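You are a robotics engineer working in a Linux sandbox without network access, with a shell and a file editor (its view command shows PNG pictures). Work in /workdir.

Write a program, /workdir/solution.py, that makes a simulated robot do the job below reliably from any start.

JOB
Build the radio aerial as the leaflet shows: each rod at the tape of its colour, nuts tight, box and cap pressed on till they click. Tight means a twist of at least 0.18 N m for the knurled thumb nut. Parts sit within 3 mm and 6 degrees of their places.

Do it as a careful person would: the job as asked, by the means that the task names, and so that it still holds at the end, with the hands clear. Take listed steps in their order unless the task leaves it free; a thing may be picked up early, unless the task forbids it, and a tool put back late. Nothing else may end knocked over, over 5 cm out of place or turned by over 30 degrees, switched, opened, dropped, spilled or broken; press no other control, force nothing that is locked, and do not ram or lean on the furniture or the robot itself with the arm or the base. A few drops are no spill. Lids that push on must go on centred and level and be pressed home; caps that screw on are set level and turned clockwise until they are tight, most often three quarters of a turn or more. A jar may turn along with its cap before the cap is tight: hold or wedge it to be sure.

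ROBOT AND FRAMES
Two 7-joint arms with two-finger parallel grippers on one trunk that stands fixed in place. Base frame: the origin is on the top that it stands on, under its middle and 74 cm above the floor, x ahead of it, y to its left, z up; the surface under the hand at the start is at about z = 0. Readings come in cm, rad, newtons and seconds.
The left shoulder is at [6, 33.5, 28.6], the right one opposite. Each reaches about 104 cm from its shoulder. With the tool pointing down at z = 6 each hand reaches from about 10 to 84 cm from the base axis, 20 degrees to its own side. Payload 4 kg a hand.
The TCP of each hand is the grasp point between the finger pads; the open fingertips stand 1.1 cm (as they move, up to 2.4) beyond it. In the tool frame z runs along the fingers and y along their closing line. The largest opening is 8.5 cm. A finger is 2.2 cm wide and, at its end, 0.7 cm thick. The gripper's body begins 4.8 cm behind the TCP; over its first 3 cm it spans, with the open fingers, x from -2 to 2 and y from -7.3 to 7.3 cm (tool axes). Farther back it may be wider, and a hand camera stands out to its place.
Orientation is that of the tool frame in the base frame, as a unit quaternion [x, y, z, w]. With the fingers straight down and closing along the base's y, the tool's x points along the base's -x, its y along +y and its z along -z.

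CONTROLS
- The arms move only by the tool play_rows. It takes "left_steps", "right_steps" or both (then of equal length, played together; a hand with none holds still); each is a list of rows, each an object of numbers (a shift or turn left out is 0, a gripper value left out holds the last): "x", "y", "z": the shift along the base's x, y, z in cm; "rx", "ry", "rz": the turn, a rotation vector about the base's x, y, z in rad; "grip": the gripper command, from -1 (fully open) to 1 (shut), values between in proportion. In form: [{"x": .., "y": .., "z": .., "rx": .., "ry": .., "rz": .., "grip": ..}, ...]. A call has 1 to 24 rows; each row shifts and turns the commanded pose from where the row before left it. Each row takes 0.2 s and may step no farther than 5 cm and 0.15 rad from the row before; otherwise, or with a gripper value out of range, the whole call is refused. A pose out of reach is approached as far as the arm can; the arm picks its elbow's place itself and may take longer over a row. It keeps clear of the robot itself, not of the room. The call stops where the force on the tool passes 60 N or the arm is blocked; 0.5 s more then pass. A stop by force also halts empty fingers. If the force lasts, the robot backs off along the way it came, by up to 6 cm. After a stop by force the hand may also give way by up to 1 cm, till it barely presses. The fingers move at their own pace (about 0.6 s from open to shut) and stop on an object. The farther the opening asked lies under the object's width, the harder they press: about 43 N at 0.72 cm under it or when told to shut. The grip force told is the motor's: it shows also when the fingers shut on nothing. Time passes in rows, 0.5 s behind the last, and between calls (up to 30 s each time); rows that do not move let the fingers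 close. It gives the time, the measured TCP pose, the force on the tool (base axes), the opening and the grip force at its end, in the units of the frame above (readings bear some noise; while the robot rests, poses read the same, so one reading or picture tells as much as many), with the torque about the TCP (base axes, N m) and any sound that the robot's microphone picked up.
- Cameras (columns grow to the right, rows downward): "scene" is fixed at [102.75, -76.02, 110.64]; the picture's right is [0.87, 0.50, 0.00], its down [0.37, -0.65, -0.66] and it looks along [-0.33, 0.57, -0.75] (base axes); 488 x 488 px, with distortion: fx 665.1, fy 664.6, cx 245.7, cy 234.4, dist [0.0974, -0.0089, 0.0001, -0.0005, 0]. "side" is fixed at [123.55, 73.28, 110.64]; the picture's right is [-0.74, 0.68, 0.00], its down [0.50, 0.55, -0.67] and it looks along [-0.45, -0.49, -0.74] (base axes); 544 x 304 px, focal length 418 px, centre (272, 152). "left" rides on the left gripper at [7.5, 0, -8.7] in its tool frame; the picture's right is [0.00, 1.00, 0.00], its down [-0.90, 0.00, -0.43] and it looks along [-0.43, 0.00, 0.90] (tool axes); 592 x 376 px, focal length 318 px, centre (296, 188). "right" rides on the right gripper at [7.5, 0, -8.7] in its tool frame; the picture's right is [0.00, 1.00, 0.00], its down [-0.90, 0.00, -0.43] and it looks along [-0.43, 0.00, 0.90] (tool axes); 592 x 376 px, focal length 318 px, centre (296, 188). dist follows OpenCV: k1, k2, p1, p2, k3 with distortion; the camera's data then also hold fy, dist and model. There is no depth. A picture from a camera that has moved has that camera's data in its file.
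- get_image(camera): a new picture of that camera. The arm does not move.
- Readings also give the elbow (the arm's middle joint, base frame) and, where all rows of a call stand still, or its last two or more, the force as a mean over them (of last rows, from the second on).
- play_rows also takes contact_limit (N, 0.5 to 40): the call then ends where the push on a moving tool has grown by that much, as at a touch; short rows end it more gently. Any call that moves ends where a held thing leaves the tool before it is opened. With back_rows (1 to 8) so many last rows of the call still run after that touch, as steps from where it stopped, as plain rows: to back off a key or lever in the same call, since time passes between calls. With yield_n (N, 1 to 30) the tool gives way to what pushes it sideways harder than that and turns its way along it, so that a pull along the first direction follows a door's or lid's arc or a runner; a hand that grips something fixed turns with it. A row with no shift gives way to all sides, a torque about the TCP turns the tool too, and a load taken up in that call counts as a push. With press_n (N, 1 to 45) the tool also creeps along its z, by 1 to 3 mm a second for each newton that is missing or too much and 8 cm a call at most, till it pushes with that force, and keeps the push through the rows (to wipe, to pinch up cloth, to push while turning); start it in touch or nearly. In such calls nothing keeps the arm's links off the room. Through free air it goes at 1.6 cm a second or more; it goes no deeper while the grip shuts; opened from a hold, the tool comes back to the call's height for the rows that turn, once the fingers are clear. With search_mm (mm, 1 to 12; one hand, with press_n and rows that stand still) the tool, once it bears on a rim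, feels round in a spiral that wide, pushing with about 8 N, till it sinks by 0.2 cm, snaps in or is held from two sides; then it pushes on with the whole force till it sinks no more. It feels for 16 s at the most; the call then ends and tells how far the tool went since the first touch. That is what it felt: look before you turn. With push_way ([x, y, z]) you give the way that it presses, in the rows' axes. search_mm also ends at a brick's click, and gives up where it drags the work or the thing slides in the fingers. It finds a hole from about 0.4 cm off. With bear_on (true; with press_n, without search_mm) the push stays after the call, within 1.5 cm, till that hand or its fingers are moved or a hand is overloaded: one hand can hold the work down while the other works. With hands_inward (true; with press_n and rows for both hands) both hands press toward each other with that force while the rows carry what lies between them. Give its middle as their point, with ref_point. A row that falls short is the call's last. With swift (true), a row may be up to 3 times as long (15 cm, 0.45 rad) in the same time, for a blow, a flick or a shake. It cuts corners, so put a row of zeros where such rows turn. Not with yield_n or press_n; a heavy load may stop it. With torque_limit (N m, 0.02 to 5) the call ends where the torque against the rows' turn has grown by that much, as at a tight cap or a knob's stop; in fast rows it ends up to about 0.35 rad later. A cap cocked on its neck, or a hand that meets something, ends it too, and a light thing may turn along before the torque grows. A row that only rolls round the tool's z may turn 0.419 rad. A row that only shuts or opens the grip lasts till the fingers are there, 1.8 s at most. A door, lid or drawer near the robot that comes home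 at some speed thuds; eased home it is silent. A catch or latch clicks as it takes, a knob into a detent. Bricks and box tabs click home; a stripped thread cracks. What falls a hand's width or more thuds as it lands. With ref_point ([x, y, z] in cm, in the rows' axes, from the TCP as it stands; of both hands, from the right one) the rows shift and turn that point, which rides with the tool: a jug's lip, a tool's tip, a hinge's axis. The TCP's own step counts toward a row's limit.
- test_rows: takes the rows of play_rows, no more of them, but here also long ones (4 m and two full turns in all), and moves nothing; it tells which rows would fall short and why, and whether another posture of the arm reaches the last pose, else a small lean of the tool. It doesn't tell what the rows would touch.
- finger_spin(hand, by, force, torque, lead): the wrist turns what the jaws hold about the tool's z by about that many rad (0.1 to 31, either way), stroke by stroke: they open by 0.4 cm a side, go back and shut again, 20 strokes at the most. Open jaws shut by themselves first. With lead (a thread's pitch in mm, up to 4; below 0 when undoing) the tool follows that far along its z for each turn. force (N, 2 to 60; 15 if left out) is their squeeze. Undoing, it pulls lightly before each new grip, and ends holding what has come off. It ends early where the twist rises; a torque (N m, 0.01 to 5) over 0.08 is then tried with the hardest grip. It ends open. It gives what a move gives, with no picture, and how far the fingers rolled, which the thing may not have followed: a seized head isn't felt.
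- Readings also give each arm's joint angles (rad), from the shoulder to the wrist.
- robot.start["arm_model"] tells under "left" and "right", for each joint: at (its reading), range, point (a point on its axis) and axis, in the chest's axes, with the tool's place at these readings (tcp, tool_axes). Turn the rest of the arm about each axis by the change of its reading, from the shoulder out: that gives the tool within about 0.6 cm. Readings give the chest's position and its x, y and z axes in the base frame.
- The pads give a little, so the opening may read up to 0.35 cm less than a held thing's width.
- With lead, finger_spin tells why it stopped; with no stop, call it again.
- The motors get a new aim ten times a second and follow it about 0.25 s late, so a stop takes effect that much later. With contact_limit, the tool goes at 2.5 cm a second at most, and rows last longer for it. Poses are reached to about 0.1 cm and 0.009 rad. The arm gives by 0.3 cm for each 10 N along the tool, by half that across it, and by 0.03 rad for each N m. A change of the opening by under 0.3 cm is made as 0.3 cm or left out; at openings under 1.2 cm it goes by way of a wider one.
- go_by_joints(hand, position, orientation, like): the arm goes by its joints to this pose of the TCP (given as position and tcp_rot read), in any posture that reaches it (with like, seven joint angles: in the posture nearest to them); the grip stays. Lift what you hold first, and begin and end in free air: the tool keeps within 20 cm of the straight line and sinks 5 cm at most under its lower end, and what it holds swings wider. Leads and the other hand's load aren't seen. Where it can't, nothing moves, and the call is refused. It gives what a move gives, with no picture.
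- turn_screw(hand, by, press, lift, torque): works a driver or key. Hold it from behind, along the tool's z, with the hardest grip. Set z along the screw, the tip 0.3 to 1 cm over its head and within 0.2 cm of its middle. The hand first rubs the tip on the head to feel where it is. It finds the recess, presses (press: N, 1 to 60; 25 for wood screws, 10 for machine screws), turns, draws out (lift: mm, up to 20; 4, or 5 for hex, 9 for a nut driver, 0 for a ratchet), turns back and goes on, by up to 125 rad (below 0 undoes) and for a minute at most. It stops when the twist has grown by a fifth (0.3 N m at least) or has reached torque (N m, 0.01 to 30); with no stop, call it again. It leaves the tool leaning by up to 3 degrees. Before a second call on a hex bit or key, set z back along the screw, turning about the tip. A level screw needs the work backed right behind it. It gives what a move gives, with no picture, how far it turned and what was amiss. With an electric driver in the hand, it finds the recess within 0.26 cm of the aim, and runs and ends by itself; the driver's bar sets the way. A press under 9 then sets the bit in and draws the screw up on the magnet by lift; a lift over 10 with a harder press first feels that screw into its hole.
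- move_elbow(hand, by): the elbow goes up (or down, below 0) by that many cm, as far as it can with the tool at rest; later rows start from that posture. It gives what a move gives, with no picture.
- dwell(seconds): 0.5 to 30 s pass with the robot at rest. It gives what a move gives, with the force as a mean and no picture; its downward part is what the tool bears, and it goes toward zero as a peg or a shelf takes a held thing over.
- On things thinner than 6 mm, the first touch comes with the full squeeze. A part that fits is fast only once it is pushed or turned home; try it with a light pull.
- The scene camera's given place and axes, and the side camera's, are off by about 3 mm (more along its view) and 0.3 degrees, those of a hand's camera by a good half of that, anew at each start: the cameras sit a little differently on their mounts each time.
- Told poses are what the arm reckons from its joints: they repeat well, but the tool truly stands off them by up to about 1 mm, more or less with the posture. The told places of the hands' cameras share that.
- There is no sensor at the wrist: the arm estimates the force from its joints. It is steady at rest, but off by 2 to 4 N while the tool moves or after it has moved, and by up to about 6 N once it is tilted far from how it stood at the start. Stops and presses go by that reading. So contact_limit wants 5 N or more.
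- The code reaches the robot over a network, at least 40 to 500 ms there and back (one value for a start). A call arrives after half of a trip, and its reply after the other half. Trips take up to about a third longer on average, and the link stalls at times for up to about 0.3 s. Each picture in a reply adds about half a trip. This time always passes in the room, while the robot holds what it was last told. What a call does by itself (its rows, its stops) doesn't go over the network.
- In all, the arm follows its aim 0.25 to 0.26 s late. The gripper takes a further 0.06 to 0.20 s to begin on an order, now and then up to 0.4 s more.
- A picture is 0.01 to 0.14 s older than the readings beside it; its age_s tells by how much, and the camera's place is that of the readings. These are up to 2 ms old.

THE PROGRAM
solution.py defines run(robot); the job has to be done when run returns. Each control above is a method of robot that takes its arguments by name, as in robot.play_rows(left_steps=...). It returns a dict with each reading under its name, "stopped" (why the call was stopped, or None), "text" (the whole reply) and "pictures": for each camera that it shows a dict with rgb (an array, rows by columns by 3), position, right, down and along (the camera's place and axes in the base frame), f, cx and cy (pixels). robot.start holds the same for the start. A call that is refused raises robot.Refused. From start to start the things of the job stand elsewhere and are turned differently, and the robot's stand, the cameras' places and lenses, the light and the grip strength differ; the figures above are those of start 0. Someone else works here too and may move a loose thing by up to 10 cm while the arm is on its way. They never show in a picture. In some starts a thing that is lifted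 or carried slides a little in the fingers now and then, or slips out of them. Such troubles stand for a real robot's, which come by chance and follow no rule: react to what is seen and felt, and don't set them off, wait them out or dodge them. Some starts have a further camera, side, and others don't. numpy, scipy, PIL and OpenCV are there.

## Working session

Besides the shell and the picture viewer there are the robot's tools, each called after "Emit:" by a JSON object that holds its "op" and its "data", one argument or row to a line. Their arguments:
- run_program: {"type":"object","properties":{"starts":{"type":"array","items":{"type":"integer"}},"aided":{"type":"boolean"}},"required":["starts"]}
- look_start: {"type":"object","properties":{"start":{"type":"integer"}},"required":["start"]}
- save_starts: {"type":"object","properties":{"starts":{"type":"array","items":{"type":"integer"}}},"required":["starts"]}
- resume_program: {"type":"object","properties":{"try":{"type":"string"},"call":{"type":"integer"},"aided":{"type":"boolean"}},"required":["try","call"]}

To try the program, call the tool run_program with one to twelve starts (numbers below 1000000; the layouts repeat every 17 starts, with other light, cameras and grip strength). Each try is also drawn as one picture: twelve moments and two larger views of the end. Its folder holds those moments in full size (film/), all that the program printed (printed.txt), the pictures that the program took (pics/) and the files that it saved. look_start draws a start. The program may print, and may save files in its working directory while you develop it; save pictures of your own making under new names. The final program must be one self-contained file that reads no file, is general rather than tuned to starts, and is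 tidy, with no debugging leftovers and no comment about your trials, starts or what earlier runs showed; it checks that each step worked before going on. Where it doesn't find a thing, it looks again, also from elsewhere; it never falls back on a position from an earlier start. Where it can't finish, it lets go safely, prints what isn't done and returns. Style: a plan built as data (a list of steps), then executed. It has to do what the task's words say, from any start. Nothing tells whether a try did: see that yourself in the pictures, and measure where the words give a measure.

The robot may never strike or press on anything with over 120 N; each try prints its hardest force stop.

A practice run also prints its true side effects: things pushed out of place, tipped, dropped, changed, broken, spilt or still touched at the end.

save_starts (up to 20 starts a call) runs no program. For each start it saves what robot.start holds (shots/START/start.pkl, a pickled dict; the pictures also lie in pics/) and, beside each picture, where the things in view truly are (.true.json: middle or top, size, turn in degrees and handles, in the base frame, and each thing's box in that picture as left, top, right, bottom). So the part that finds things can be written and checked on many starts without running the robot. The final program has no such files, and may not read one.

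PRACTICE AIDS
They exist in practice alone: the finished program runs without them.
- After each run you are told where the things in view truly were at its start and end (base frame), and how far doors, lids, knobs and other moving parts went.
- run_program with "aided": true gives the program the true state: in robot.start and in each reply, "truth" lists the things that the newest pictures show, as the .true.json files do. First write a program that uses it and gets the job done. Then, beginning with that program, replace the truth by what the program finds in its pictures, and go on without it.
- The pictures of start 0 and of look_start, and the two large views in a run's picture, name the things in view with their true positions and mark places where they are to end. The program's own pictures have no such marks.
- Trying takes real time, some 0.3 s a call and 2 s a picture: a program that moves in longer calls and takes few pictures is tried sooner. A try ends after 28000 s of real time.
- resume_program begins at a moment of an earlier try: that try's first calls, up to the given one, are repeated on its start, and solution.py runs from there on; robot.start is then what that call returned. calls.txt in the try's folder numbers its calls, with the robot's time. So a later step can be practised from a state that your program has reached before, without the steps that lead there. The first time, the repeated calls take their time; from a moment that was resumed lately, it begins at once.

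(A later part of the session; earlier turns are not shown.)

View /workdir/view/s0_scene.png

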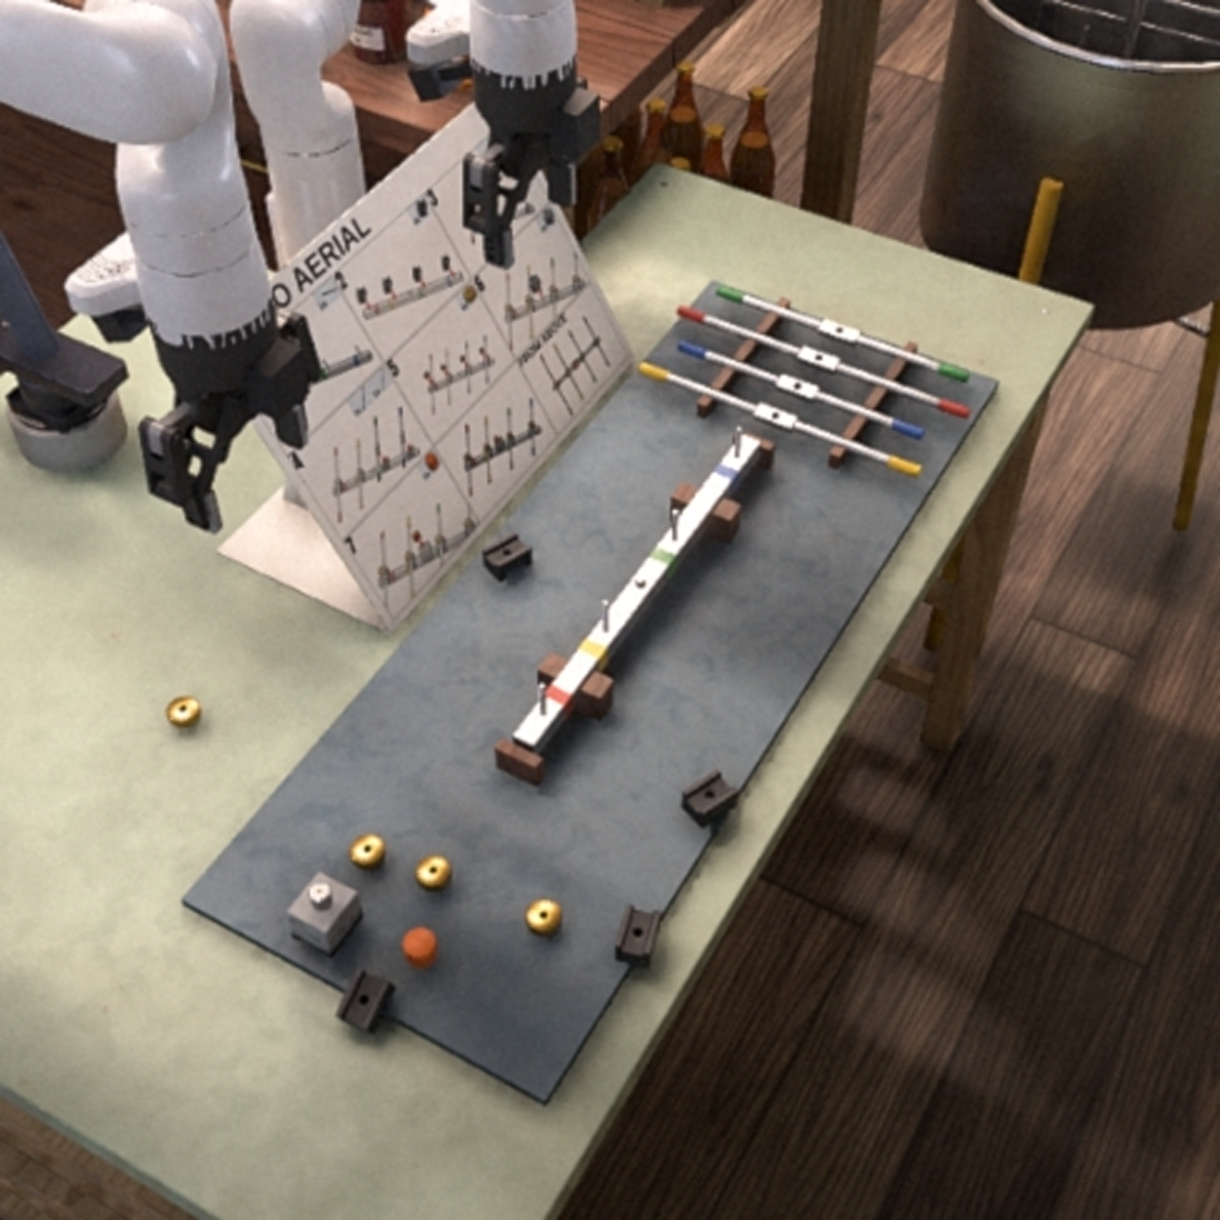

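View /workdir/view/s0_left.png

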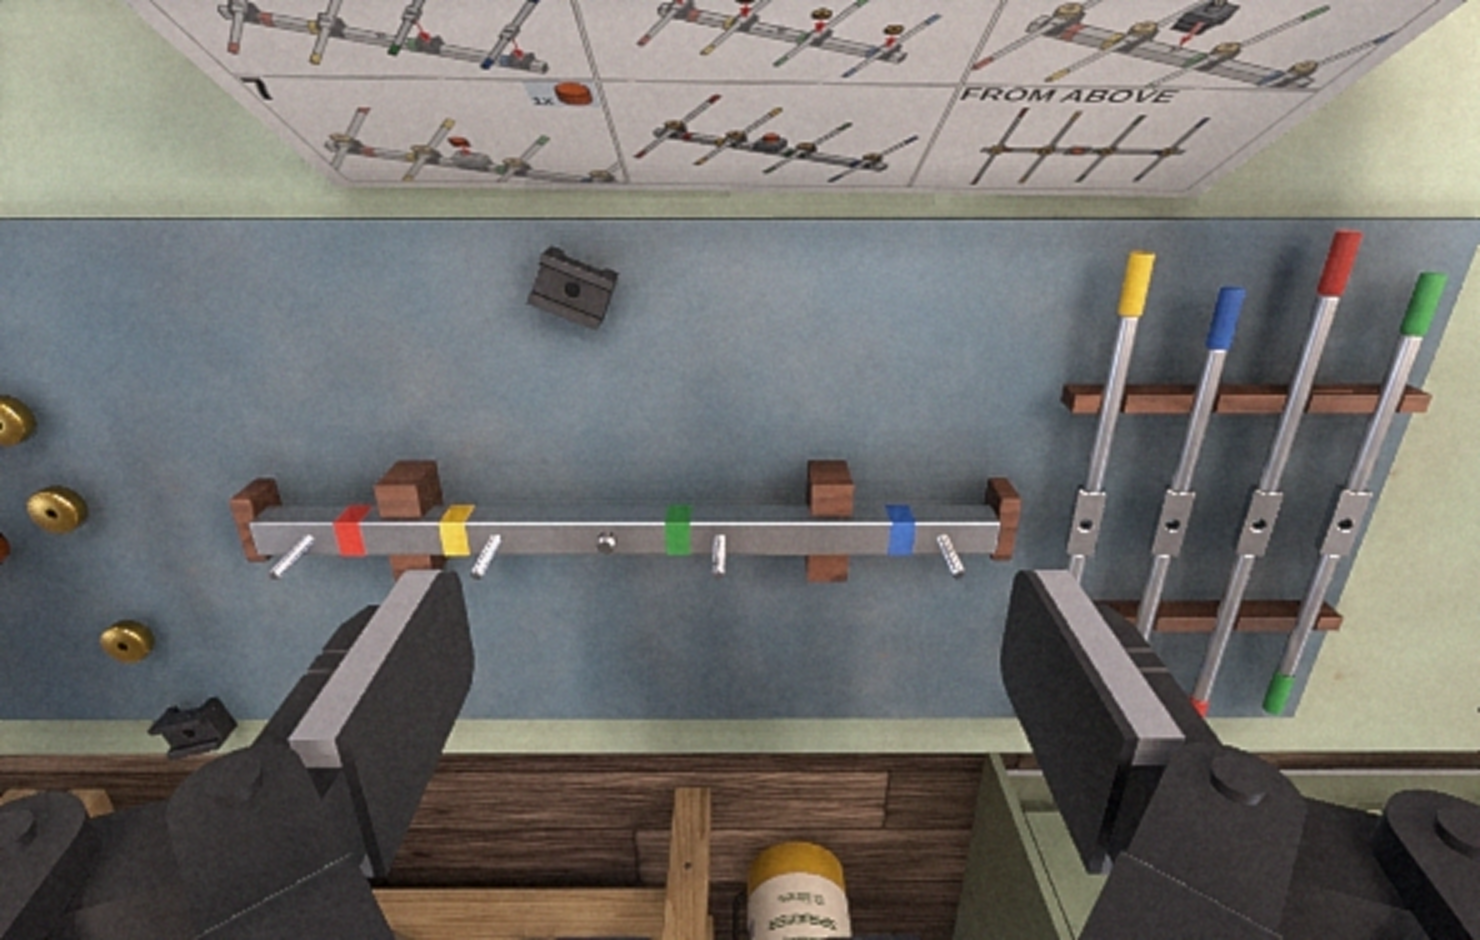

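View /workdir/view/s0_right.png

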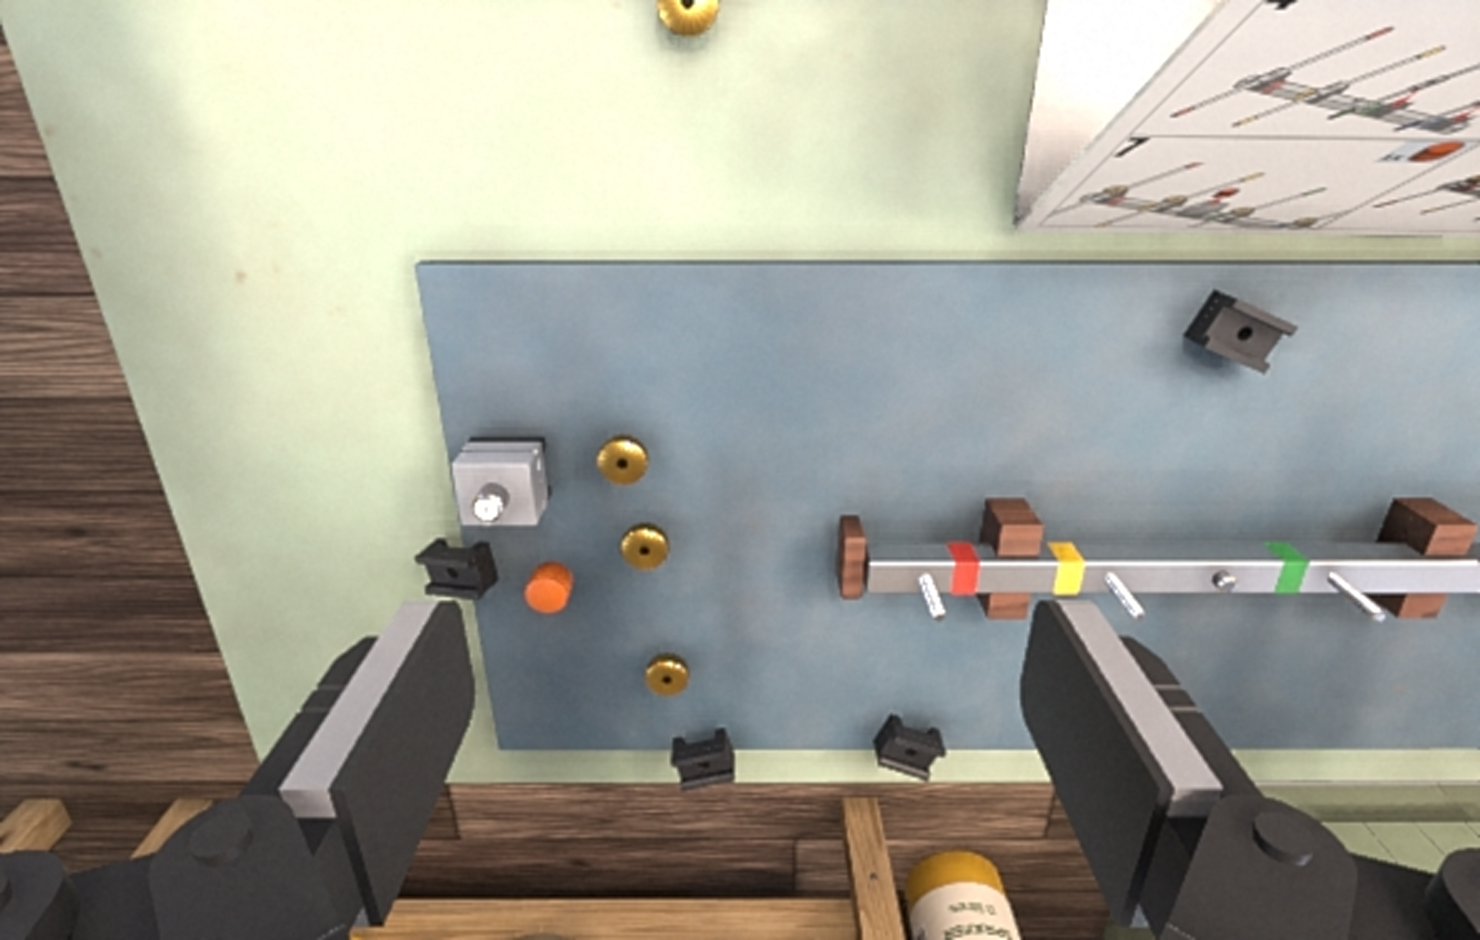

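```bash
cd /workdir; cat > truth.py <<'E'
import json,glob,pickle
def things(s):
    out={}
    for f in sorted(glob.glob(f'/workdir/shots/{s}/pics/*.true.json')):
        for t in json.load(open(f))['things']:
            out[(t['name'],tuple(t['centre']))]=t
    return sorted(out.values(),key=lambda t:t['name'])
if __name__=='__main__':
  for s in range(17):
    d=pickle.load(open(f'/workdir/shots/{s}/start.pkl','rb'))
    print('---',s,list(d['pictures']),d['left_position'],d['right_position'],d['chest position'], d['arm_model']['left']['point'][1])
    for t in things(s):
        print('  ',t['name'],t['centre'],t['size'],t['yaw'],t['tilt'],t['foot_top_z'], {k:v for k,v in t.items() if k not in ('name','centre','size','yaw','tilt','foot_top_z','box')} or '')
E
python3 truth.py
```

```text
--- 0 ['scene', 'right', 'left', 'side'] [43.82, 13.98, 32.15] [41.93, -18.92, 31.93] [-0.01, 0.01, 28.58] [5.97, 33.54, 0.0]
   aerial boom [58.0, 8.0, 5.3] [40.0, 2.0, 5.6] 90.0 0 [2.5, 8.1] 
   aerial leaflet [31.1, 15.6, 13.3] [42.0, 19.3, 26.5] 89.0 0 [0.0, 26.5] 
   blue-tipped rod [58.0, 38.2, 2.6] [1.4, 26.0, 1.1] 90.0 15 [1.9, 3.3] 
   feed box [53.0, -31.5, 3.4] [4.0, 3.6, 5.0] 90.0 0 [0.9, 5.9] 
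   green-tipped rod [58.0, 47.8, 2.6] [1.4, 27.4, 1.1] 90.0 15 [1.9, 3.3] 
   knurled thumb nut [66.8, -23.4, 1.6] [2.7, 2.7, 1.4] 2.0 0 [0.9, 2.3] 
   knurled thumb nut [57.6, -24.3, 1.6] [2.7, 2.7, 1.4] 46.0 0 [0.9, 2.3] 
   knurled thumb nut [52.2, -25.2, 1.6] [2.7, 2.7, 1.4] -89.0 0 [0.9, 2.3] 
   knurled thumb nut [30.8, -21.2, 0.7] [2.7, 2.7, 1.4] -47.0 0 [0.0, 1.4] 
   red-tipped rod [58.0, 43.0, 2.6] [1.4, 31.4, 1.1] 90.0 15 [1.9, 3.3] 
   rod saddle [72.6, -8.0, 2.0] [2.6, 3.6, 2.2] -23.0 0 [0.9, 3.1] 
   rod saddle [59.2, -35.3, 1.6] [2.6, 3.6, 2.2] -174.0 17 [0.0, 3.2] 
   rod saddle [73.6, -21.3, 2.0] [2.6, 3.6, 2.2] 15.0 0 [0.9, 3.1] 
   rod saddle [45.1, 5.9, 2.0] [2.6, 3.6, 2.2] -22.0 0 [0.9, 3.1] 
   weather cap [60.3, -30.0, 1.9] [2.4, 2.4, 1.9] -145.0 0 [0.9, 2.8] 
   yellow-tipped rod [58.0, 33.4, 2.6] [1.4, 29.4, 1.1] 90.0 15 [1.9, 3.3] 
--- 1 ['scene', 'right', 'left', 'side'] [45.76, -3.89, 37.72] [50.73, -48.58, 30.35] [-0.0, -0.01, 28.57] [6.36, 33.4, 0.0]
   aerial boom [53.7, -7.1, 5.3] [40.0, 2.0, 5.6] 45.0 0 [2.5, 8.1] 
   aerial leaflet [35.7, 15.9, 13.3] [42.0, 19.3, 26.5] 46.0 0 [0.0, 26.5] 
   blue-tipped rod [75.1, 14.3, 2.6] [1.4, 26.0, 1.1] 45.0 15 [1.9, 3.3] 
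   feed box [24.2, -36.1, 2.7] [4.0, 3.6, 5.0] -147.0 90 [0.9, 4.5] 
   green-tipped rod [81.9, 21.1, 2.6] [1.4, 27.4, 1.1] 45.0 15 [1.9, 3.3] 
   knurled thumb nut [44.8, -26.9, 1.6] [2.7, 2.7, 1.4] -4.0 0 [0.9, 2.3] 
   knurled thumb nut [33.4, -35.7, 1.6] [2.7, 2.7, 1.4] 161.0 0 [0.9, 2.3] 
   knurled thumb nut [33.7, -27.6, 1.6] [2.7, 2.7, 1.4] -15.0 0 [0.9, 2.3] 
   knurled thumb nut [18.7, -20.4, 1.6] [2.7, 2.7, 1.4] 160.0 0 [0.9, 2.3] 
   red-tipped rod [78.5, 17.7, 2.6] [1.4, 31.4, 1.1] 45.0 15 [1.9, 3.3] 
   rod saddle [39.8, -29.5, 2.0] [2.6, 3.6, 2.2] 28.0 0 [0.9, 3.1] 
   rod saddle [40.9, -11.5, 2.0] [2.6, 3.6, 2.2] 174.0 0 [0.9, 3.1] 
   rod saddle [35.0, -43.6, 2.0] [2.6, 3.6, 2.2] 26.0 0 [0.9, 3.1] 
   rod saddle [21.4, -15.8, 1.6] [2.6, 3.6, 2.2] 16.0 17 [0.0, 3.2] 
   weather cap [29.3, -38.5, 1.9] [2.4, 2.4, 1.9] 45.0 0 [0.9, 2.8] 
   yellow-tipped rod [71.7, 10.9, 2.6] [1.4, 29.4, 1.1] 45.0 15 [1.9, 3.3] 
--- 2 ['scene', 'right', 'left', 'side'] [48.85, 23.83, 28.95] [43.43, -15.18, 30.39] [0.0, -0.01, 28.59] [5.73, 33.47, 0.0]
   aerial boom [58.0, 18.0, 5.3] [40.0, 2.0, 5.6] 90.0 0 [2.5, 8.1] 
   aerial leaflet [28.2, 24.4, 13.3] [42.0, 19.3, 26.5] 92.0 0 [0.0, 26.5] 
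   blue-tipped rod [58.0, 48.2, 2.6] [1.4, 26.0, 1.1] 90.0 15 [1.9, 3.3] 
   feed box [53.3, -20.5, 2.7] [4.0, 3.6, 5.0] -80.0 90 [0.9, 4.5] 
   green-tipped rod [58.0, 57.8, 2.6] [1.4, 27.4, 1.1] 90.0 15 [1.9, 3.3] 
   knurled thumb nut [70.0, -9.2, 1.6] [2.7, 2.7, 1.4] 64.0 0 [0.9, 2.3] 
   knurled thumb nut [61.5, -15.5, 1.6] [2.7, 2.7, 1.4] 90.0 0 [0.9, 2.3] 
   knurled thumb nut [53.7, -11.4, 1.6] [2.7, 2.7, 1.4] -7.0 0 [0.9, 2.3] 
   knurled thumb nut [36.4, -13.7, 0.7] [2.7, 2.7, 1.4] -113.0 0 [0.0, 1.4] 
   red-tipped rod [58.0, 53.0, 2.6] [1.4, 31.4, 1.1] 90.0 15 [1.9, 3.3] 
   rod saddle [61.5, -10.1, 2.0] [2.6, 3.6, 2.2] 120.0 0 [0.9, 3.1] 
   rod saddle [67.8, 3.0, 2.0] [2.6, 3.6, 2.2] 69.0 0 [0.9, 3.1] 
   rod saddle [73.6, 3.3, 1.6] [2.6, 3.6, 2.2] 99.0 17 [0.0, 3.2] 
   rod saddle [50.6, -3.5, 2.0] [2.6, 3.6, 2.2] 92.0 0 [0.9, 3.1] 
   weather cap [65.6, -21.6, 1.9] [2.4, 2.4, 1.9] 45.0 0 [0.9, 2.8] 
   yellow-tipped rod [58.0, 43.4, 2.6] [1.4, 29.4, 1.1] 90.0 15 [1.9, 3.3] 
--- 3 ['scene', 'right', 'left', 'side'] [45.69, 5.27, 37.67] [42.38, -34.13, 28.29] [-0.01, -0.0, 28.58] [6.26, 33.47, 0.0]
   aerial board [48.0, 3.0, 2.1] [86.0, 32.0, 4.1] 90.0 0 [0.0, 4.1] 
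   aerial boom [48.0, 3.0, 5.3] [40.0, 2.0, 5.6] 90.0 0 [2.5, 8.1] 
   blue-tipped rod [48.0, 33.2, 2.6] [1.4, 26.0, 1.1] 90.0 15 [1.9, 3.3] 
   feed box [43.0, -36.5, 3.4] [4.0, 3.6, 5.0] 90.0 0 [0.9, 5.9] 
   green-tipped rod [48.0, 42.8, 2.6] [1.4, 27.4, 1.1] 90.0 15 [1.9, 3.3] 
   knurled thumb nut [57.1, -30.9, 1.6] [2.7, 2.7, 1.4] -143.0 0 [0.9, 2.3] 
   knurled thumb nut [54.5, -19.4, 1.6] [2.7, 2.7, 1.4] -87.0 0 [0.9, 2.3] 
   knurled thumb nut [44.5, -30.5, 1.6] [2.7, 2.7, 1.4] 90.0 0 [0.9, 2.3] 
   knurled thumb nut [37.5, -30.5, 1.6] [2.7, 2.7, 1.4] 90.0 0 [0.9, 2.3] 
   red-tipped rod [48.0, 38.0, 2.6] [1.4, 31.4, 1.1] 90.0 15 [1.9, 3.3] 
   rod saddle [59.5, -17.7, 2.0] [2.6, 3.6, 2.2] -168.0 0 [0.9, 3.1] 
   rod saddle [58.8, 0.7, 2.0] [2.6, 3.6, 2.2] -106.0 0 [0.9, 3.1] 
   rod saddle [63.8, -36.5, 2.0] [2.6, 3.6, 2.2] 171.0 0 [0.9, 3.1] 
   rod saddle [33.8, -25.1, 2.0] [2.6, 3.6, 2.2] -174.0 0 [0.9, 3.1] 
   weather cap [50.3, -36.4, 1.9] [2.4, 2.4, 1.9] -29.0 0 [0.9, 2.8] 
   yellow-tipped rod [48.0, 28.4, 2.6] [1.4, 29.4, 1.1] 90.0 15 [1.9, 3.3] 
--- 4 ['scene', 'right', 'left', 'side'] [44.93, 9.62, 28.13] [48.69, -39.43, 32.52] [-0.01, -0.01, 28.59] [6.1, 33.53, 0.0]
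   aerial boom [58.0, 8.0, 5.3] [40.0, 2.0, 5.6] 90.0 0 [2.5, 8.1] 
   aerial leaflet [29.6, 11.2, 13.3] [42.0, 19.3, 26.5] 92.0 0 [0.0, 26.5] 
   blue-tipped rod [58.0, 38.2, 2.6] [1.4, 26.0, 1.1] 90.0 15 [1.9, 3.3] 
   feed box [52.6, -34.2, 2.7] [4.0, 3.6, 5.0] -5.0 90 [0.9, 4.5] 
   green-tipped rod [58.0, 47.8, 2.6] [1.4, 27.4, 1.1] 90.0 15 [1.9, 3.3] 
   knurled thumb nut [65.0, -20.9, 1.6] [2.7, 2.7, 1.4] -90.0 0 [0.9, 2.3] 
   knurled thumb nut [59.2, -25.5, 1.6] [2.7, 2.7, 1.4] 54.0 0 [0.9, 2.3] 
   knurled thumb nut [55.9, -20.1, 1.6] [2.7, 2.7, 1.4] 132.0 0 [0.9, 2.3] 
   knurled thumb nut [48.0, -22.4, 1.6] [2.7, 2.7, 1.4] 160.0 0 [0.9, 2.3] 
   red-tipped rod [58.0, 43.0, 2.6] [1.4, 31.4, 1.1] 90.0 15 [1.9, 3.3] 
   rod saddle [58.6, -34.7, 1.6] [2.6, 3.6, 2.2] -15.0 17 [0.0, 3.2] 
   rod saddle [75.1, -26.8, 1.6] [2.6, 3.6, 2.2] -178.0 28 [0.0, 3.2] 
   rod saddle [70.4, -16.6, 2.0] [2.6, 3.6, 2.2] -6.0 0 [0.9, 3.1] 
   rod saddle [34.3, -27.8, 1.1] [2.6, 3.6, 2.2] 37.0 0 [0.0, 2.2] 
   weather cap [63.0, -31.5, 1.9] [2.4, 2.4, 1.9] 90.0 0 [0.9, 2.8] 
   yellow-tipped rod [58.0, 33.4, 2.6] [1.4, 29.4, 1.1] 90.0 15 [1.9, 3.3] 
--- 5 ['scene', 'right', 'left', 'side'] [45.89, 2.07, 37.7] [39.33, -37.5, 34.54] [-0.01, 0.0, 28.58] [6.3, 33.45, 0.0]
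   aerial board [48.0, 3.0, 2.1] [86.0, 32.0, 4.1] 90.0 0 [0.0, 4.1] 
   aerial boom [48.0, 3.0, 5.3] [40.0, 2.0, 5.6] 90.0 0 [2.5, 8.1] 
   blue-tipped rod [48.0, 33.2, 2.6] [1.4, 26.0, 1.1] 90.0 15 [1.9, 3.3] 
   feed box [38.9, -39.3, 2.7] [4.0, 3.6, 5.0] 26.0 90 [0.9, 4.5] 
   green-tipped rod [48.0, 42.8, 2.6] [1.4, 27.4, 1.1] 90.0 15 [1.9, 3.3] 
   knurled thumb nut [62.2, -25.6, 1.6] [2.7, 2.7, 1.4] 173.0 0 [0.9, 2.3] 
   knurled thumb nut [49.3, -30.2, 1.6] [2.7, 2.7, 1.4] -20.0 0 [0.9, 2.3] 
   knurled thumb nut [42.5, -30.1, 1.6] [2.7, 2.7, 1.4] -103.0 0 [0.9, 2.3] 
   knurled thumb nut [30.0, -29.7, 0.7] [2.7, 2.7, 1.4] 69.0 0 [0.0, 1.4] 
   red-tipped rod [48.0, 38.0, 2.6] [1.4, 31.4, 1.1] 90.0 15 [1.9, 3.3] 
   rod saddle [61.1, -37.3, 2.0] [2.6, 3.6, 2.2] -129.0 0 [0.9, 3.1] 
   rod saddle [58.0, 0.6, 2.0] [2.6, 3.6, 2.2] 66.0 0 [0.9, 3.1] 
   rod saddle [62.7, -12.4, 2.0] [2.6, 3.6, 2.2] 19.0 0 [0.9, 3.1] 
   rod saddle [38.5, -13.7, 2.0] [2.6, 3.6, 2.2] -64.0 0 [0.9, 3.1] 
   weather cap [53.6, -39.4, 1.9] [2.4, 2.4, 1.9] -21.0 0 [0.9, 2.8] 
   yellow-tipped rod [48.0, 28.4, 2.6] [1.4, 29.4, 1.1] 90.0 15 [1.9, 3.3] 
--- 6 ['scene', 'right', 'left', 'side'] [43.62, 14.63, 27.06] [42.73, -16.96, 31.43] [-0.01, -0.01, 28.58] [6.0, 33.54, 0.0]
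   aerial board [48.0, 8.0, 2.1] [86.0, 32.0, 4.1] 90.0 0 [0.0, 4.1] 
   aerial boom [48.0, 8.0, 5.3] [40.0, 2.0, 5.6] 90.0 0 [2.5, 8.1] 
   blue-tipped rod [48.0, 38.2, 2.6] [1.4, 26.0, 1.1] 90.0 15 [1.9, 3.3] 
   feed box [42.9, -28.8, 2.7] [4.0, 3.6, 5.0] 111.0 90 [0.9, 4.5] 
   green-tipped rod [48.0, 47.8, 2.6] [1.4, 27.4, 1.1] 90.0 15 [1.9, 3.3] 
   knurled thumb nut [56.7, -23.4, 1.6] [2.7, 2.7, 1.4] -172.0 0 [0.9, 2.3] 
   knurled thumb nut [51.5, -25.5, 1.6] [2.7, 2.7, 1.4] 90.0 0 [0.9, 2.3] 
   knurled thumb nut [45.0, -19.2, 1.6] [2.7, 2.7, 1.4] -102.0 0 [0.9, 2.3] 
   knurled thumb nut [30.9, -21.9, 0.9] [2.7, 2.7, 1.4] 63.0 18 [-0.4, 2.1] 
   red-tipped rod [48.0, 43.0, 2.6] [1.4, 31.4, 1.1] 90.0 15 [1.9, 3.3] 
   rod saddle [42.7, 4.0, 2.0] [2.6, 3.6, 2.2] 94.0 0 [0.9, 3.1] 
   rod saddle [58.1, 9.5, 2.0] [2.6, 3.6, 2.2] -136.0 0 [0.9, 3.1] 
   rod saddle [43.5, -8.6, 2.0] [2.6, 3.6, 2.2] 146.0 0 [0.9, 3.1] 
   rod saddle [41.1, 9.0, 2.0] [2.6, 3.6, 2.2] 166.0 0 [0.9, 3.1] 
   weather cap [49.1, -32.3, 1.9] [2.4, 2.4, 1.9] -61.0 0 [0.9, 2.8] 
   yellow-tipped rod [48.0, 33.4, 2.6] [1.4, 29.4, 1.1] 90.0 15 [1.9, 3.3] 
--- 7 ['scene', 'right', 'left', 'side'] [53.9, 6.7, 29.98] [49.96, -45.01, 34.51] [0.0, -0.0, 28.57] [6.16, 33.51, 0.0]
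   aerial boom [53.7, -7.1, 5.3] [40.0, 2.0, 5.6] 45.0 0 [2.5, 8.1] 
   aerial leaflet [30.8, 14.1, 13.3] [42.0, 19.3, 26.5] 35.0 0 [0.0, 26.5] 
   blue-tipped rod [75.1, 14.3, 2.6] [1.4, 26.0, 1.1] 45.0 15 [1.9, 3.3] 
   feed box [29.7, -33.8, 2.7] [4.0, 3.6, 5.0] 167.0 90 [0.9, 4.5] 
   green-tipped rod [81.9, 21.1, 2.6] [1.4, 27.4, 1.1] 45.0 15 [1.9, 3.3] 
   knurled thumb nut [39.8, -38.1, 1.6] [2.7, 2.7, 1.4] 13.0 0 [0.9, 2.3] 
   knurled thumb nut [41.2, -26.3, 1.6] [2.7, 2.7, 1.4] 68.0 0 [0.9, 2.3] 
   knurled thumb nut [34.2, -23.8, 1.6] [2.7, 2.7, 1.4] 152.0 0 [0.9, 2.3] 
   knurled thumb nut [34.9, -16.8, 1.6] [2.7, 2.7, 1.4] -45.0 0 [0.9, 2.3] 
   red-tipped rod [78.5, 17.7, 2.6] [1.4, 31.4, 1.1] 45.0 15 [1.9, 3.3] 
   rod saddle [49.2, -31.5, 2.0] [2.6, 3.6, 2.2] 130.0 0 [0.9, 3.1] 
   rod saddle [40.4, -12.4, 2.0] [2.6, 3.6, 2.2] 3.0 0 [0.9, 3.1] 
   rod saddle [54.9, -22.0, 2.0] [2.6, 3.6, 2.2] -54.0 0 [0.9, 3.1] 
   rod saddle [9.1, -7.5, 1.1] [2.6, 3.6, 2.2] -123.0 0 [0.0, 2.2] 
   weather cap [33.6, -41.6, 1.9] [2.4, 2.4, 1.9] -98.0 0 [0.9, 2.8] 
   yellow-tipped rod [71.7, 10.9, 2.6] [1.4, 29.4, 1.1] 45.0 15 [1.9, 3.3] 
--- 8 ['scene', 'right', 'left', 'side'] [39.74, 23.19, 31.73] [42.15, -18.43, 33.55] [0.01, 0.0, 28.58] [5.63, 33.39, 0.0]
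   aerial boom [58.0, 18.0, 5.3] [40.0, 2.0, 5.6] 90.0 0 [2.5, 8.1] 
   aerial leaflet [28.7, 21.5, 13.3] [42.0, 19.3, 26.5] 95.0 0 [0.0, 26.5] 
   blue-tipped rod [58.0, 48.2, 2.6] [1.4, 26.0, 1.1] 90.0 15 [1.9, 3.3] 
   feed box [52.5, -24.3, 2.7] [4.0, 3.6, 5.0] 2.0 90 [0.9, 4.5] 
   green-tipped rod [58.0, 57.8, 2.6] [1.4, 27.4, 1.1] 90.0 15 [1.9, 3.3] 
   knurled thumb nut [69.8, -16.6, 1.6] [2.7, 2.7, 1.4] -62.0 0 [0.9, 2.3] 
   knurled thumb nut [61.5, -15.5, 1.6] [2.7, 2.7, 1.4] 90.0 0 [0.9, 2.3] 
   knurled thumb nut [54.5, -15.5, 1.6] [2.7, 2.7, 1.4] 90.0 0 [0.9, 2.3] 
   knurled thumb nut [44.7, -16.4, 1.6] [2.7, 2.7, 1.4] 121.0 0 [0.9, 2.3] 
   red-tipped rod [58.0, 53.0, 2.6] [1.4, 31.4, 1.1] 90.0 15 [1.9, 3.3] 
   rod saddle [53.4, -0.7, 2.0] [2.6, 3.6, 2.2] 95.0 0 [0.9, 3.1] 
   rod saddle [73.5, -8.8, 2.0] [2.6, 3.6, 2.2] -49.0 0 [0.9, 3.1] 
   rod saddle [64.3, 1.0, 2.0] [2.6, 3.6, 2.2] -77.0 0 [0.9, 3.1] 
   rod saddle [51.3, 4.6, 2.0] [2.6, 3.6, 2.2] -160.0 0 [0.9, 3.1] 
   weather cap [65.2, -21.2, 1.9] [2.4, 2.4, 1.9] 111.0 0 [0.9, 2.8] 
   yellow-tipped rod [58.0, 43.4, 2.6] [1.4, 29.4, 1.1] 90.0 15 [1.9, 3.3] 
--- 9 ['scene', 'right', 'left', 'side'] [39.38, 23.75, 31.25] [43.06, -16.24, 30.61] [0.01, -0.0, 28.58] [6.39, 32.63, 0.0]
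   aerial boom [58.0, 18.0, 5.3] [40.0, 2.0, 5.6] 90.0 0 [2.5, 8.1] 
   aerial leaflet [27.9, 25.0, 13.3] [42.0, 19.3, 26.5] 82.0 0 [0.0, 26.5] 
   blue-tipped rod [58.0, 48.2, 2.6] [1.4, 26.0, 1.1] 90.0 15 [1.9, 3.3] 
   feed box [53.7, -21.6, 2.7] [4.0, 3.6, 5.0] -138.0 90 [0.9, 4.5] 
   green-tipped rod [58.0, 57.8, 2.6] [1.4, 27.4, 1.1] 90.0 15 [1.9, 3.3] 
   knurled thumb nut [68.6, -4.3, 1.6] [2.7, 2.7, 1.4] -22.0 0 [0.9, 2.3] 
   knurled thumb nut [58.0, -15.9, 1.6] [2.7, 2.7, 1.4] 44.0 0 [0.9, 2.3] 
   knurled thumb nut [56.5, -7.7, 1.6] [2.7, 2.7, 1.4] 158.0 0 [0.9, 2.3] 
   knurled thumb nut [47.4, -5.4, 1.6] [2.7, 2.7, 1.4] 134.0 0 [0.9, 2.3] 
   red-tipped rod [58.0, 53.0, 2.6] [1.4, 31.4, 1.1] 90.0 15 [1.9, 3.3] 
   rod saddle [71.8, -11.2, 2.0] [2.6, 3.6, 2.2] 144.0 0 [0.9, 3.1] 
   rod saddle [73.5, -18.0, 2.0] [2.6, 3.6, 2.2] 159.0 0 [0.9, 3.1] 
   rod saddle [74.7, 15.7, 1.8] [2.6, 3.6, 2.2] 18.0 27 [0.0, 3.5] 
   rod saddle [49.4, 10.1, 2.0] [2.6, 3.6, 2.2] -152.0 0 [0.9, 3.1] 
   weather cap [59.8, -20.4, 1.9] [2.4, 2.4, 1.9] -175.0 0 [0.9, 2.8] 
   yellow-tipped rod [58.0, 43.4, 2.6] [1.4, 29.4, 1.1] 90.0 15 [1.9, 3.3] 
--- 10 ['scene', 'right', 'left', 'side'] [43.83, 13.94, 33.38] [42.92, -16.59, 30.59] [-0.0, 0.0, 28.59] [6.01, 33.54, 0.0]
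   aerial boom [58.0, 8.0, 5.3] [40.0, 2.0, 5.6] 90.0 0 [2.5, 8.1] 
   aerial leaflet [28.7, 16.7, 13.3] [42.0, 19.3, 26.5] 91.0 0 [0.0, 26.5] 
   blue-tipped rod [58.0, 38.2, 2.6] [1.4, 26.0, 1.1] 90.0 15 [1.9, 3.3] 
   feed box [50.2, -34.5, 2.7] [4.0, 3.6, 5.0] 12.0 90 [0.9, 4.5] 
   green-tipped rod [58.0, 47.8, 2.6] [1.4, 27.4, 1.1] 90.0 15 [1.9, 3.3] 
   knurled thumb nut [75.0, -27.4, 0.9] [2.7, 2.7, 1.4] 96.0 18 [-0.2, 2.0] 
   knurled thumb nut [63.6, -23.1, 1.6] [2.7, 2.7, 1.4] 176.0 0 [0.9, 2.3] 
   knurled thumb nut [59.0, -24.3, 1.6] [2.7, 2.7, 1.4] -107.0 0 [0.9, 2.3] 
   knurled thumb nut [44.6, -21.8, 1.6] [2.7, 2.7, 1.4] 90.0 0 [0.9, 2.3] 
   red-tipped rod [58.0, 43.0, 2.6] [1.4, 31.4, 1.1] 90.0 15 [1.9, 3.3] 
   rod saddle [53.4, -15.0, 2.0] [2.6, 3.6, 2.2] -89.0 0 [0.9, 3.1] 
   rod saddle [76.3, -16.1, 1.3] [2.6, 3.6, 2.2] 157.0 90 [0.0, 2.6] 
   rod saddle [52.9, 5.4, 2.0] [2.6, 3.6, 2.2] -90.0 0 [0.9, 3.1] 
   rod saddle [50.5, 11.3, 2.0] [2.6, 3.6, 2.2] 132.0 0 [0.9, 3.1] 
   weather cap [61.3, -34.2, 1.9] [2.4, 2.4, 1.9] 55.0 0 [0.9, 2.8] 
   yellow-tipped rod [58.0, 33.4, 2.6] [1.4, 29.4, 1.1] 90.0 15 [1.9, 3.3] 
--- 11 ['scene', 'right', 'left', 'side'] [36.01, 10.81, 37.08] [48.21, -31.69, 31.44] [0.01, -0.01, 28.59] [6.16, 33.51, 0.0]
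   aerial boom [58.0, 8.0, 5.3] [40.0, 2.0, 5.6] 90.0 0 [2.5, 8.1] 
   aerial leaflet [30.4, 13.0, 13.3] [42.0, 19.3, 26.5] 90.0 0 [0.0, 26.5] 
   blue-tipped rod [58.0, 38.2, 2.6] [1.4, 26.0, 1.1] 90.0 15 [1.9, 3.3] 
   feed box [53.0, -31.5, 3.4] [4.0, 3.6, 5.0] 90.0 0 [0.9, 5.9] 
   green-tipped rod [58.0, 47.8, 2.6] [1.4, 27.4, 1.1] 90.0 15 [1.9, 3.3] 
   knurled thumb nut [73.4, -26.9, 1.6] [2.7, 2.7, 1.4] 10.0 0 [0.9, 2.3] 
   knurled thumb nut [62.7, -20.2, 1.6] [2.7, 2.7, 1.4] 108.0 0 [0.9, 2.3] 
   knurled thumb nut [56.0, -22.1, 1.6] [2.7, 2.7, 1.4] 156.0 0 [0.9, 2.3] 
   knurled thumb nut [51.3, -14.1, 1.6] [2.7, 2.7, 1.4] -135.0 0 [0.9, 2.3] 
   red-tipped rod [58.0, 43.0, 2.6] [1.4, 31.4, 1.1] 90.0 15 [1.9, 3.3] 
   rod saddle [64.4, -13.1, 2.0] [2.6, 3.6, 2.2] 31.0 0 [0.9, 3.1] 
   rod saddle [53.2, -8.6, 2.0] [2.6, 3.6, 2.2] 33.0 0 [0.9, 3.1] 
   rod saddle [73.3, -9.7, 2.0] [2.6, 3.6, 2.2] -158.0 0 [0.9, 3.1] 
   rod saddle [35.4, -19.5, 1.1] [2.6, 3.6, 2.2] -113.0 0 [0.0, 2.2] 
   weather cap [58.1, -32.5, 1.9] [2.4, 2.4, 1.9] 169.0 0 [0.9, 2.8] 
   yellow-tipped rod [58.0, 33.4, 2.6] [1.4, 29.4, 1.1] 90.0 15 [1.9, 3.3] 
--- 12 ['scene', 'right', 'left', 'side'] [43.58, 14.66, 31.33] [49.88, -33.56, 24.41] [-0.01, 0.01, 28.58] [5.95, 33.53, 0.0]
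   aerial boom [53.0, 13.0, 5.3] [40.0, 2.0, 5.6] 90.0 0 [2.5, 8.1] 
   aerial leaflet [23.7, 23.1, 13.3] [42.0, 19.3, 26.5] 89.0 0 [0.0, 26.5] 
   blue-tipped rod [53.0, 43.2, 2.6] [1.4, 26.0, 1.1] 90.0 15 [1.9, 3.3] 
   feed box [45.5, -30.8, 2.5] [4.0, 3.6, 5.0] -160.0 76 [0.0, 5.1] 
   green-tipped rod [53.0, 52.8, 2.6] [1.4, 27.4, 1.1] 90.0 15 [1.9, 3.3] 
   knurled thumb nut [68.1, -21.6, 1.6] [2.7, 2.7, 1.4] -14.0 0 [0.9, 2.3] 
   knurled thumb nut [55.9, -22.0, 1.6] [2.7, 2.7, 1.4] -86.0 0 [0.9, 2.3] 
   knurled thumb nut [51.5, -13.4, 1.6] [2.7, 2.7, 1.4] -123.0 0 [0.9, 2.3] 
   knurled thumb nut [43.6, -11.6, 1.6] [2.7, 2.7, 1.4] 178.0 0 [0.9, 2.3] 
   red-tipped rod [53.0, 48.0, 2.6] [1.4, 31.4, 1.1] 90.0 15 [1.9, 3.3] 
   rod saddle [68.8, 0.0, 2.0] [2.6, 3.6, 2.2] 50.0 0 [0.9, 3.1] 
   rod saddle [50.9, -18.6, 2.0] [2.6, 3.6, 2.2] 64.0 0 [0.9, 3.1] 
   rod saddle [58.2, -2.2, 2.0] [2.6, 3.6, 2.2] 161.0 0 [0.9, 3.1] 
   rod saddle [22.0, -9.8, 1.1] [2.6, 3.6, 2.2] -92.0 0 [0.0, 2.2] 
   weather cap [56.1, -32.6, 1.2] [2.4, 2.4, 1.9] 179.0 90 [-0.2, 2.6] 
   yellow-tipped rod [53.0, 38.4, 2.6] [1.4, 29.4, 1.1] 90.0 15 [1.9, 3.3] 
--- 13 ['scene', 'right', 'left', 'side'] [44.56, 11.36, 27.48] [45.64, -29.57, 35.44] [0.0, -0.01, 28.57] [6.08, 33.53, 0.0]
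   aerial boom [58.0, 8.0, 5.3] [40.0, 2.0, 5.6] 90.0 0 [2.5, 8.1] 
   aerial leaflet [27.7, 12.4, 13.3] [42.0, 19.3, 26.5] 96.0 0 [0.0, 26.5] 
   blue-tipped rod [58.0, 38.2, 2.6] [1.4, 26.0, 1.1] 90.0 15 [1.9, 3.3] 
   feed box [53.0, -31.5, 3.4] [4.0, 3.6, 5.0] 90.0 0 [0.9, 5.9] 
   green-tipped rod [58.0, 47.8, 2.6] [1.4, 27.4, 1.1] 90.0 15 [1.9, 3.3] 
   knurled thumb nut [68.5, -25.5, 1.6] [2.7, 2.7, 1.4] 90.0 0 [0.9, 2.3] 
   knurled thumb nut [62.0, -26.9, 1.6] [2.7, 2.7, 1.4] 173.0 0 [0.9, 2.3] 
   knurled thumb nut [56.1, -22.0, 1.6] [2.7, 2.7, 1.4] 70.0 0 [0.9, 2.3] 
   knurled thumb nut [26.3, -23.7, 0.7] [2.7, 2.7, 1.4] -16.0 0 [0.0, 1.4] 
   red-tipped rod [58.0, 43.0, 2.6] [1.4, 31.4, 1.1] 90.0 15 [1.9, 3.3] 
   rod saddle [71.9, -19.1, 2.0] [2.6, 3.6, 2.2] 158.0 0 [0.9, 3.1] 
   rod saddle [73.8, 3.3, 2.0] [2.6, 3.6, 2.2] 143.0 0 [0.9, 3.1] 
   rod saddle [68.0, 1.2, 2.0] [2.6, 3.6, 2.2] 6.0 0 [0.9, 3.1] 
   rod saddle [45.8, -8.7, 2.0] [2.6, 3.6, 2.2] -89.0 0 [0.9, 3.1] 
   weather cap [63.0, -31.5, 1.9] [2.4, 2.4, 1.9] 90.0 0 [0.9, 2.8] 
   yellow-tipped rod [58.0, 33.4, 2.6] [1.4, 29.4, 1.1] 90.0 15 [1.9, 3.3] 
--- 14 ['scene', 'right', 'left', 'side'] [43.31, 15.38, 31.78] [40.38, -22.03, 34.9] [-0.01, 0.02, 28.6] [5.86, 33.52, 0.0]
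   aerial boom [58.0, 18.0, 5.3] [40.0, 2.0, 5.6] 90.0 0 [2.5, 8.1] 
   aerial leaflet [29.1, 24.1, 13.3] [42.0, 19.3, 26.5] 88.0 0 [0.0, 26.5] 
   blue-tipped rod [58.0, 48.2, 2.6] [1.4, 26.0, 1.1] 90.0 15 [1.9, 3.3] 
   feed box [53.0, -21.5, 3.4] [4.0, 3.6, 5.0] 90.0 0 [0.9, 5.9] 
   green-tipped rod [58.0, 57.8, 2.6] [1.4, 27.4, 1.1] 90.0 15 [1.9, 3.3] 
   knurled thumb nut [73.3, -18.8, 1.6] [2.7, 2.7, 1.4] 35.0 0 [0.9, 2.3] 
   knurled thumb nut [59.3, -14.8, 1.6] [2.7, 2.7, 1.4] 41.0 0 [0.9, 2.3] 
   knurled thumb nut [54.5, -15.5, 1.6] [2.7, 2.7, 1.4] 90.0 0 [0.9, 2.3] 
   knurled thumb nut [46.4, -2.9, 1.6] [2.7, 2.7, 1.4] 120.0 0 [0.9, 2.3] 
   red-tipped rod [58.0, 53.0, 2.6] [1.4, 31.4, 1.1] 90.0 15 [1.9, 3.3] 
   rod saddle [59.6, -6.8, 2.0] [2.6, 3.6, 2.2] -77.0 0 [0.9, 3.1] 
   rod saddle [58.5, -22.2, 2.0] [2.6, 3.6, 2.2] -169.0 0 [0.9, 3.1] 
   rod saddle [62.7, -1.7, 2.0] [2.6, 3.6, 2.2] 121.0 0 [0.9, 3.1] 
   rod saddle [43.2, -20.3, 2.0] [2.6, 3.6, 2.2] 23.0 0 [0.9, 3.1] 
   weather cap [64.9, -24.6, 1.9] [2.4, 2.4, 1.9] 56.0 0 [0.9, 2.8] 
   yellow-tipped rod [58.0, 43.4, 2.6] [1.4, 29.4, 1.1] 90.0 15 [1.9, 3.3] 
--- 15 ['scene', 'right', 'left', 'side'] [42.91, 16.47, 26.89] [41.91, -18.87, 34.18] [-0.01, -0.01, 28.57] [5.93, 33.53, 0.0]
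   aerial boom [58.0, 8.0, 5.3] [40.0, 2.0, 5.6] 90.0 0 [2.5, 8.1] 
   aerial leaflet [27.3, 11.7, 13.3] [42.0, 19.3, 26.5] 92.0 0 [0.0, 26.5] 
   blue-tipped rod [58.0, 38.2, 2.6] [1.4, 26.0, 1.1] 90.0 15 [1.9, 3.3] 
   feed box [53.0, -31.5, 3.4] [4.0, 3.6, 5.0] 90.0 0 [0.9, 5.9] 
   green-tipped rod [58.0, 47.8, 2.6] [1.4, 27.4, 1.1] 90.0 15 [1.9, 3.3] 
   knurled thumb nut [70.3, -28.5, 1.6] [2.7, 2.7, 1.4] 137.0 0 [0.9, 2.3] 
   knurled thumb nut [58.4, -15.3, 1.6] [2.7, 2.7, 1.4] 123.0 0 [0.9, 2.3] 
   knurled thumb nut [54.5, -25.5, 1.6] [2.7, 2.7, 1.4] 90.0 0 [0.9, 2.3] 
   knurled thumb nut [45.2, -27.8, 1.6] [2.7, 2.7, 1.4] -127.0 0 [0.9, 2.3] 
   red-tipped rod [58.0, 43.0, 2.6] [1.4, 31.4, 1.1] 90.0 15 [1.9, 3.3] 
   rod saddle [74.8, -15.9, 1.6] [2.6, 3.6, 2.2] 100.0 17 [0.0, 3.2] 
   rod saddle [68.3, 2.9, 2.0] [2.6, 3.6, 2.2] -126.0 0 [0.9, 3.1] 
   rod saddle [75.1, -0.1, 1.6] [2.6, 3.6, 2.2] 49.0 17 [0.0, 3.2] 
   rod saddle [31.8, -16.1, 1.1] [2.6, 3.6, 2.2] -166.0 0 [0.0, 2.2] 
   weather cap [58.3, -33.4, 1.9] [2.4, 2.4, 1.9] -61.0 0 [0.9, 2.8] 
   yellow-tipped rod [58.0, 33.4, 2.6] [1.4, 29.4, 1.1] 90.0 15 [1.9, 3.3] 
--- 16 ['scene', 'right', 'left', 'side'] [41.97, 18.76, 26.97] [47.22, -26.87, 32.06] [-0.01, 0.01, 28.58] [5.92, 33.53, 0.0]
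   aerial boom [58.0, 8.0, 5.3] [40.0, 2.0, 5.6] 90.0 0 [2.5, 8.1] 
   aerial leaflet [28.8, 15.0, 13.3] [42.0, 19.3, 26.5] 88.0 0 [0.0, 26.5] 
   blue-tipped rod [58.0, 38.2, 2.6] [1.4, 26.0, 1.1] 90.0 15 [1.9, 3.3] 
   feed box [53.0, -31.5, 3.4] [4.0, 3.6, 5.0] 90.0 0 [0.9, 5.9] 
   green-tipped rod [58.0, 47.8, 2.6] [1.4, 27.4, 1.1] 90.0 15 [1.9, 3.3] 
   knurled thumb nut [65.5, -22.9, 1.6] [2.7, 2.7, 1.4] 76.0 0 [0.9, 2.3] 
   knurled thumb nut [63.1, -14.6, 1.6] [2.7, 2.7, 1.4] -23.0 0 [0.9, 2.3] 
   knurled thumb nut [54.5, -25.5, 1.6] [2.7, 2.7, 1.4] 90.0 0 [0.9, 2.3] 
   knurled thumb nut [28.5, -14.8, 0.7] [2.7, 2.7, 1.4] -66.0 0 [0.0, 1.4] 
   red-tipped rod [58.0, 43.0, 2.6] [1.4, 31.4, 1.1] 90.0 15 [1.9, 3.3] 
   rod saddle [69.5, 2.8, 2.0] [2.6, 3.6, 2.2] -70.0 0 [0.9, 3.1] 
   rod saddle [71.4, -13.3, 2.0] [2.6, 3.6, 2.2] 77.0 0 [0.9, 3.1] 
   rod saddle [72.5, -32.9, 2.0] [2.6, 3.6, 2.2] 99.0 0 [0.9, 3.1] 
   rod saddle [44.6, -19.9, 2.0] [2.6, 3.6, 2.2] 178.0 0 [0.9, 3.1] 
   weather cap [61.3, -31.0, 1.9] [2.4, 2.4, 1.9] 69.0 0 [0.9, 2.8] 
   yellow-tipped rod [58.0, 33.4, 2.6] [1.4, 29.4, 1.1] 90.0 15 [1.9, 3.3] 
```

```bash
cd /workdir; python3 -c "
import cv2,numpy as np
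ims=[]
for s in range(17):
    im=cv2.imread(f'shots/{s}/pics/000_scene.png'); print(s,im.shape, cv2.imread(f'shots/{s}/pics/000_left.png').shape)
    im=cv2.resize(im,(488,488)); cv2.putText(im,str(s),(5,25),0,1,(0,255,255),2); ims.append(im)
ims.append(ims[0]*0)
cv2.imwrite('view/all_a.png',np.vstack([np.hstack(ims[i*3:i*3+3]) for i in range(3)]))
cv2.imwrite('view/all_b.png',np.vstack([np.hstack(ims[i*3:i*3+3]) for i in range(3,6)]))
"
```

```text
0 (488, 488, 3) (376, 592, 3)
1 (488, 488, 3) (376, 592, 3)
2 (488, 488, 3) (376, 592, 3)
3 (488, 488, 3) (376, 592, 3)
4 (488, 488, 3) (376, 592, 3)
5 (488, 488, 3) (376, 592, 3)
6 (488, 488, 3) (376, 592, 3)
7 (488, 488, 3) (376, 592, 3)
8 (488, 488, 3) (376, 592, 3)
9 (488, 488, 3) (376, 592, 3)
10 (488, 488, 3) (376, 592, 3)
11 (488, 488, 3) (376, 592, 3)
12 (488, 488, 3) (376, 592, 3)
13 (488, 488, 3) (376, 592, 3)
14 (488, 488, 3) (376, 592, 3)
15 (488, 488, 3) (376, 592, 3)
16 (488, 488, 3) (376, 592, 3)
```

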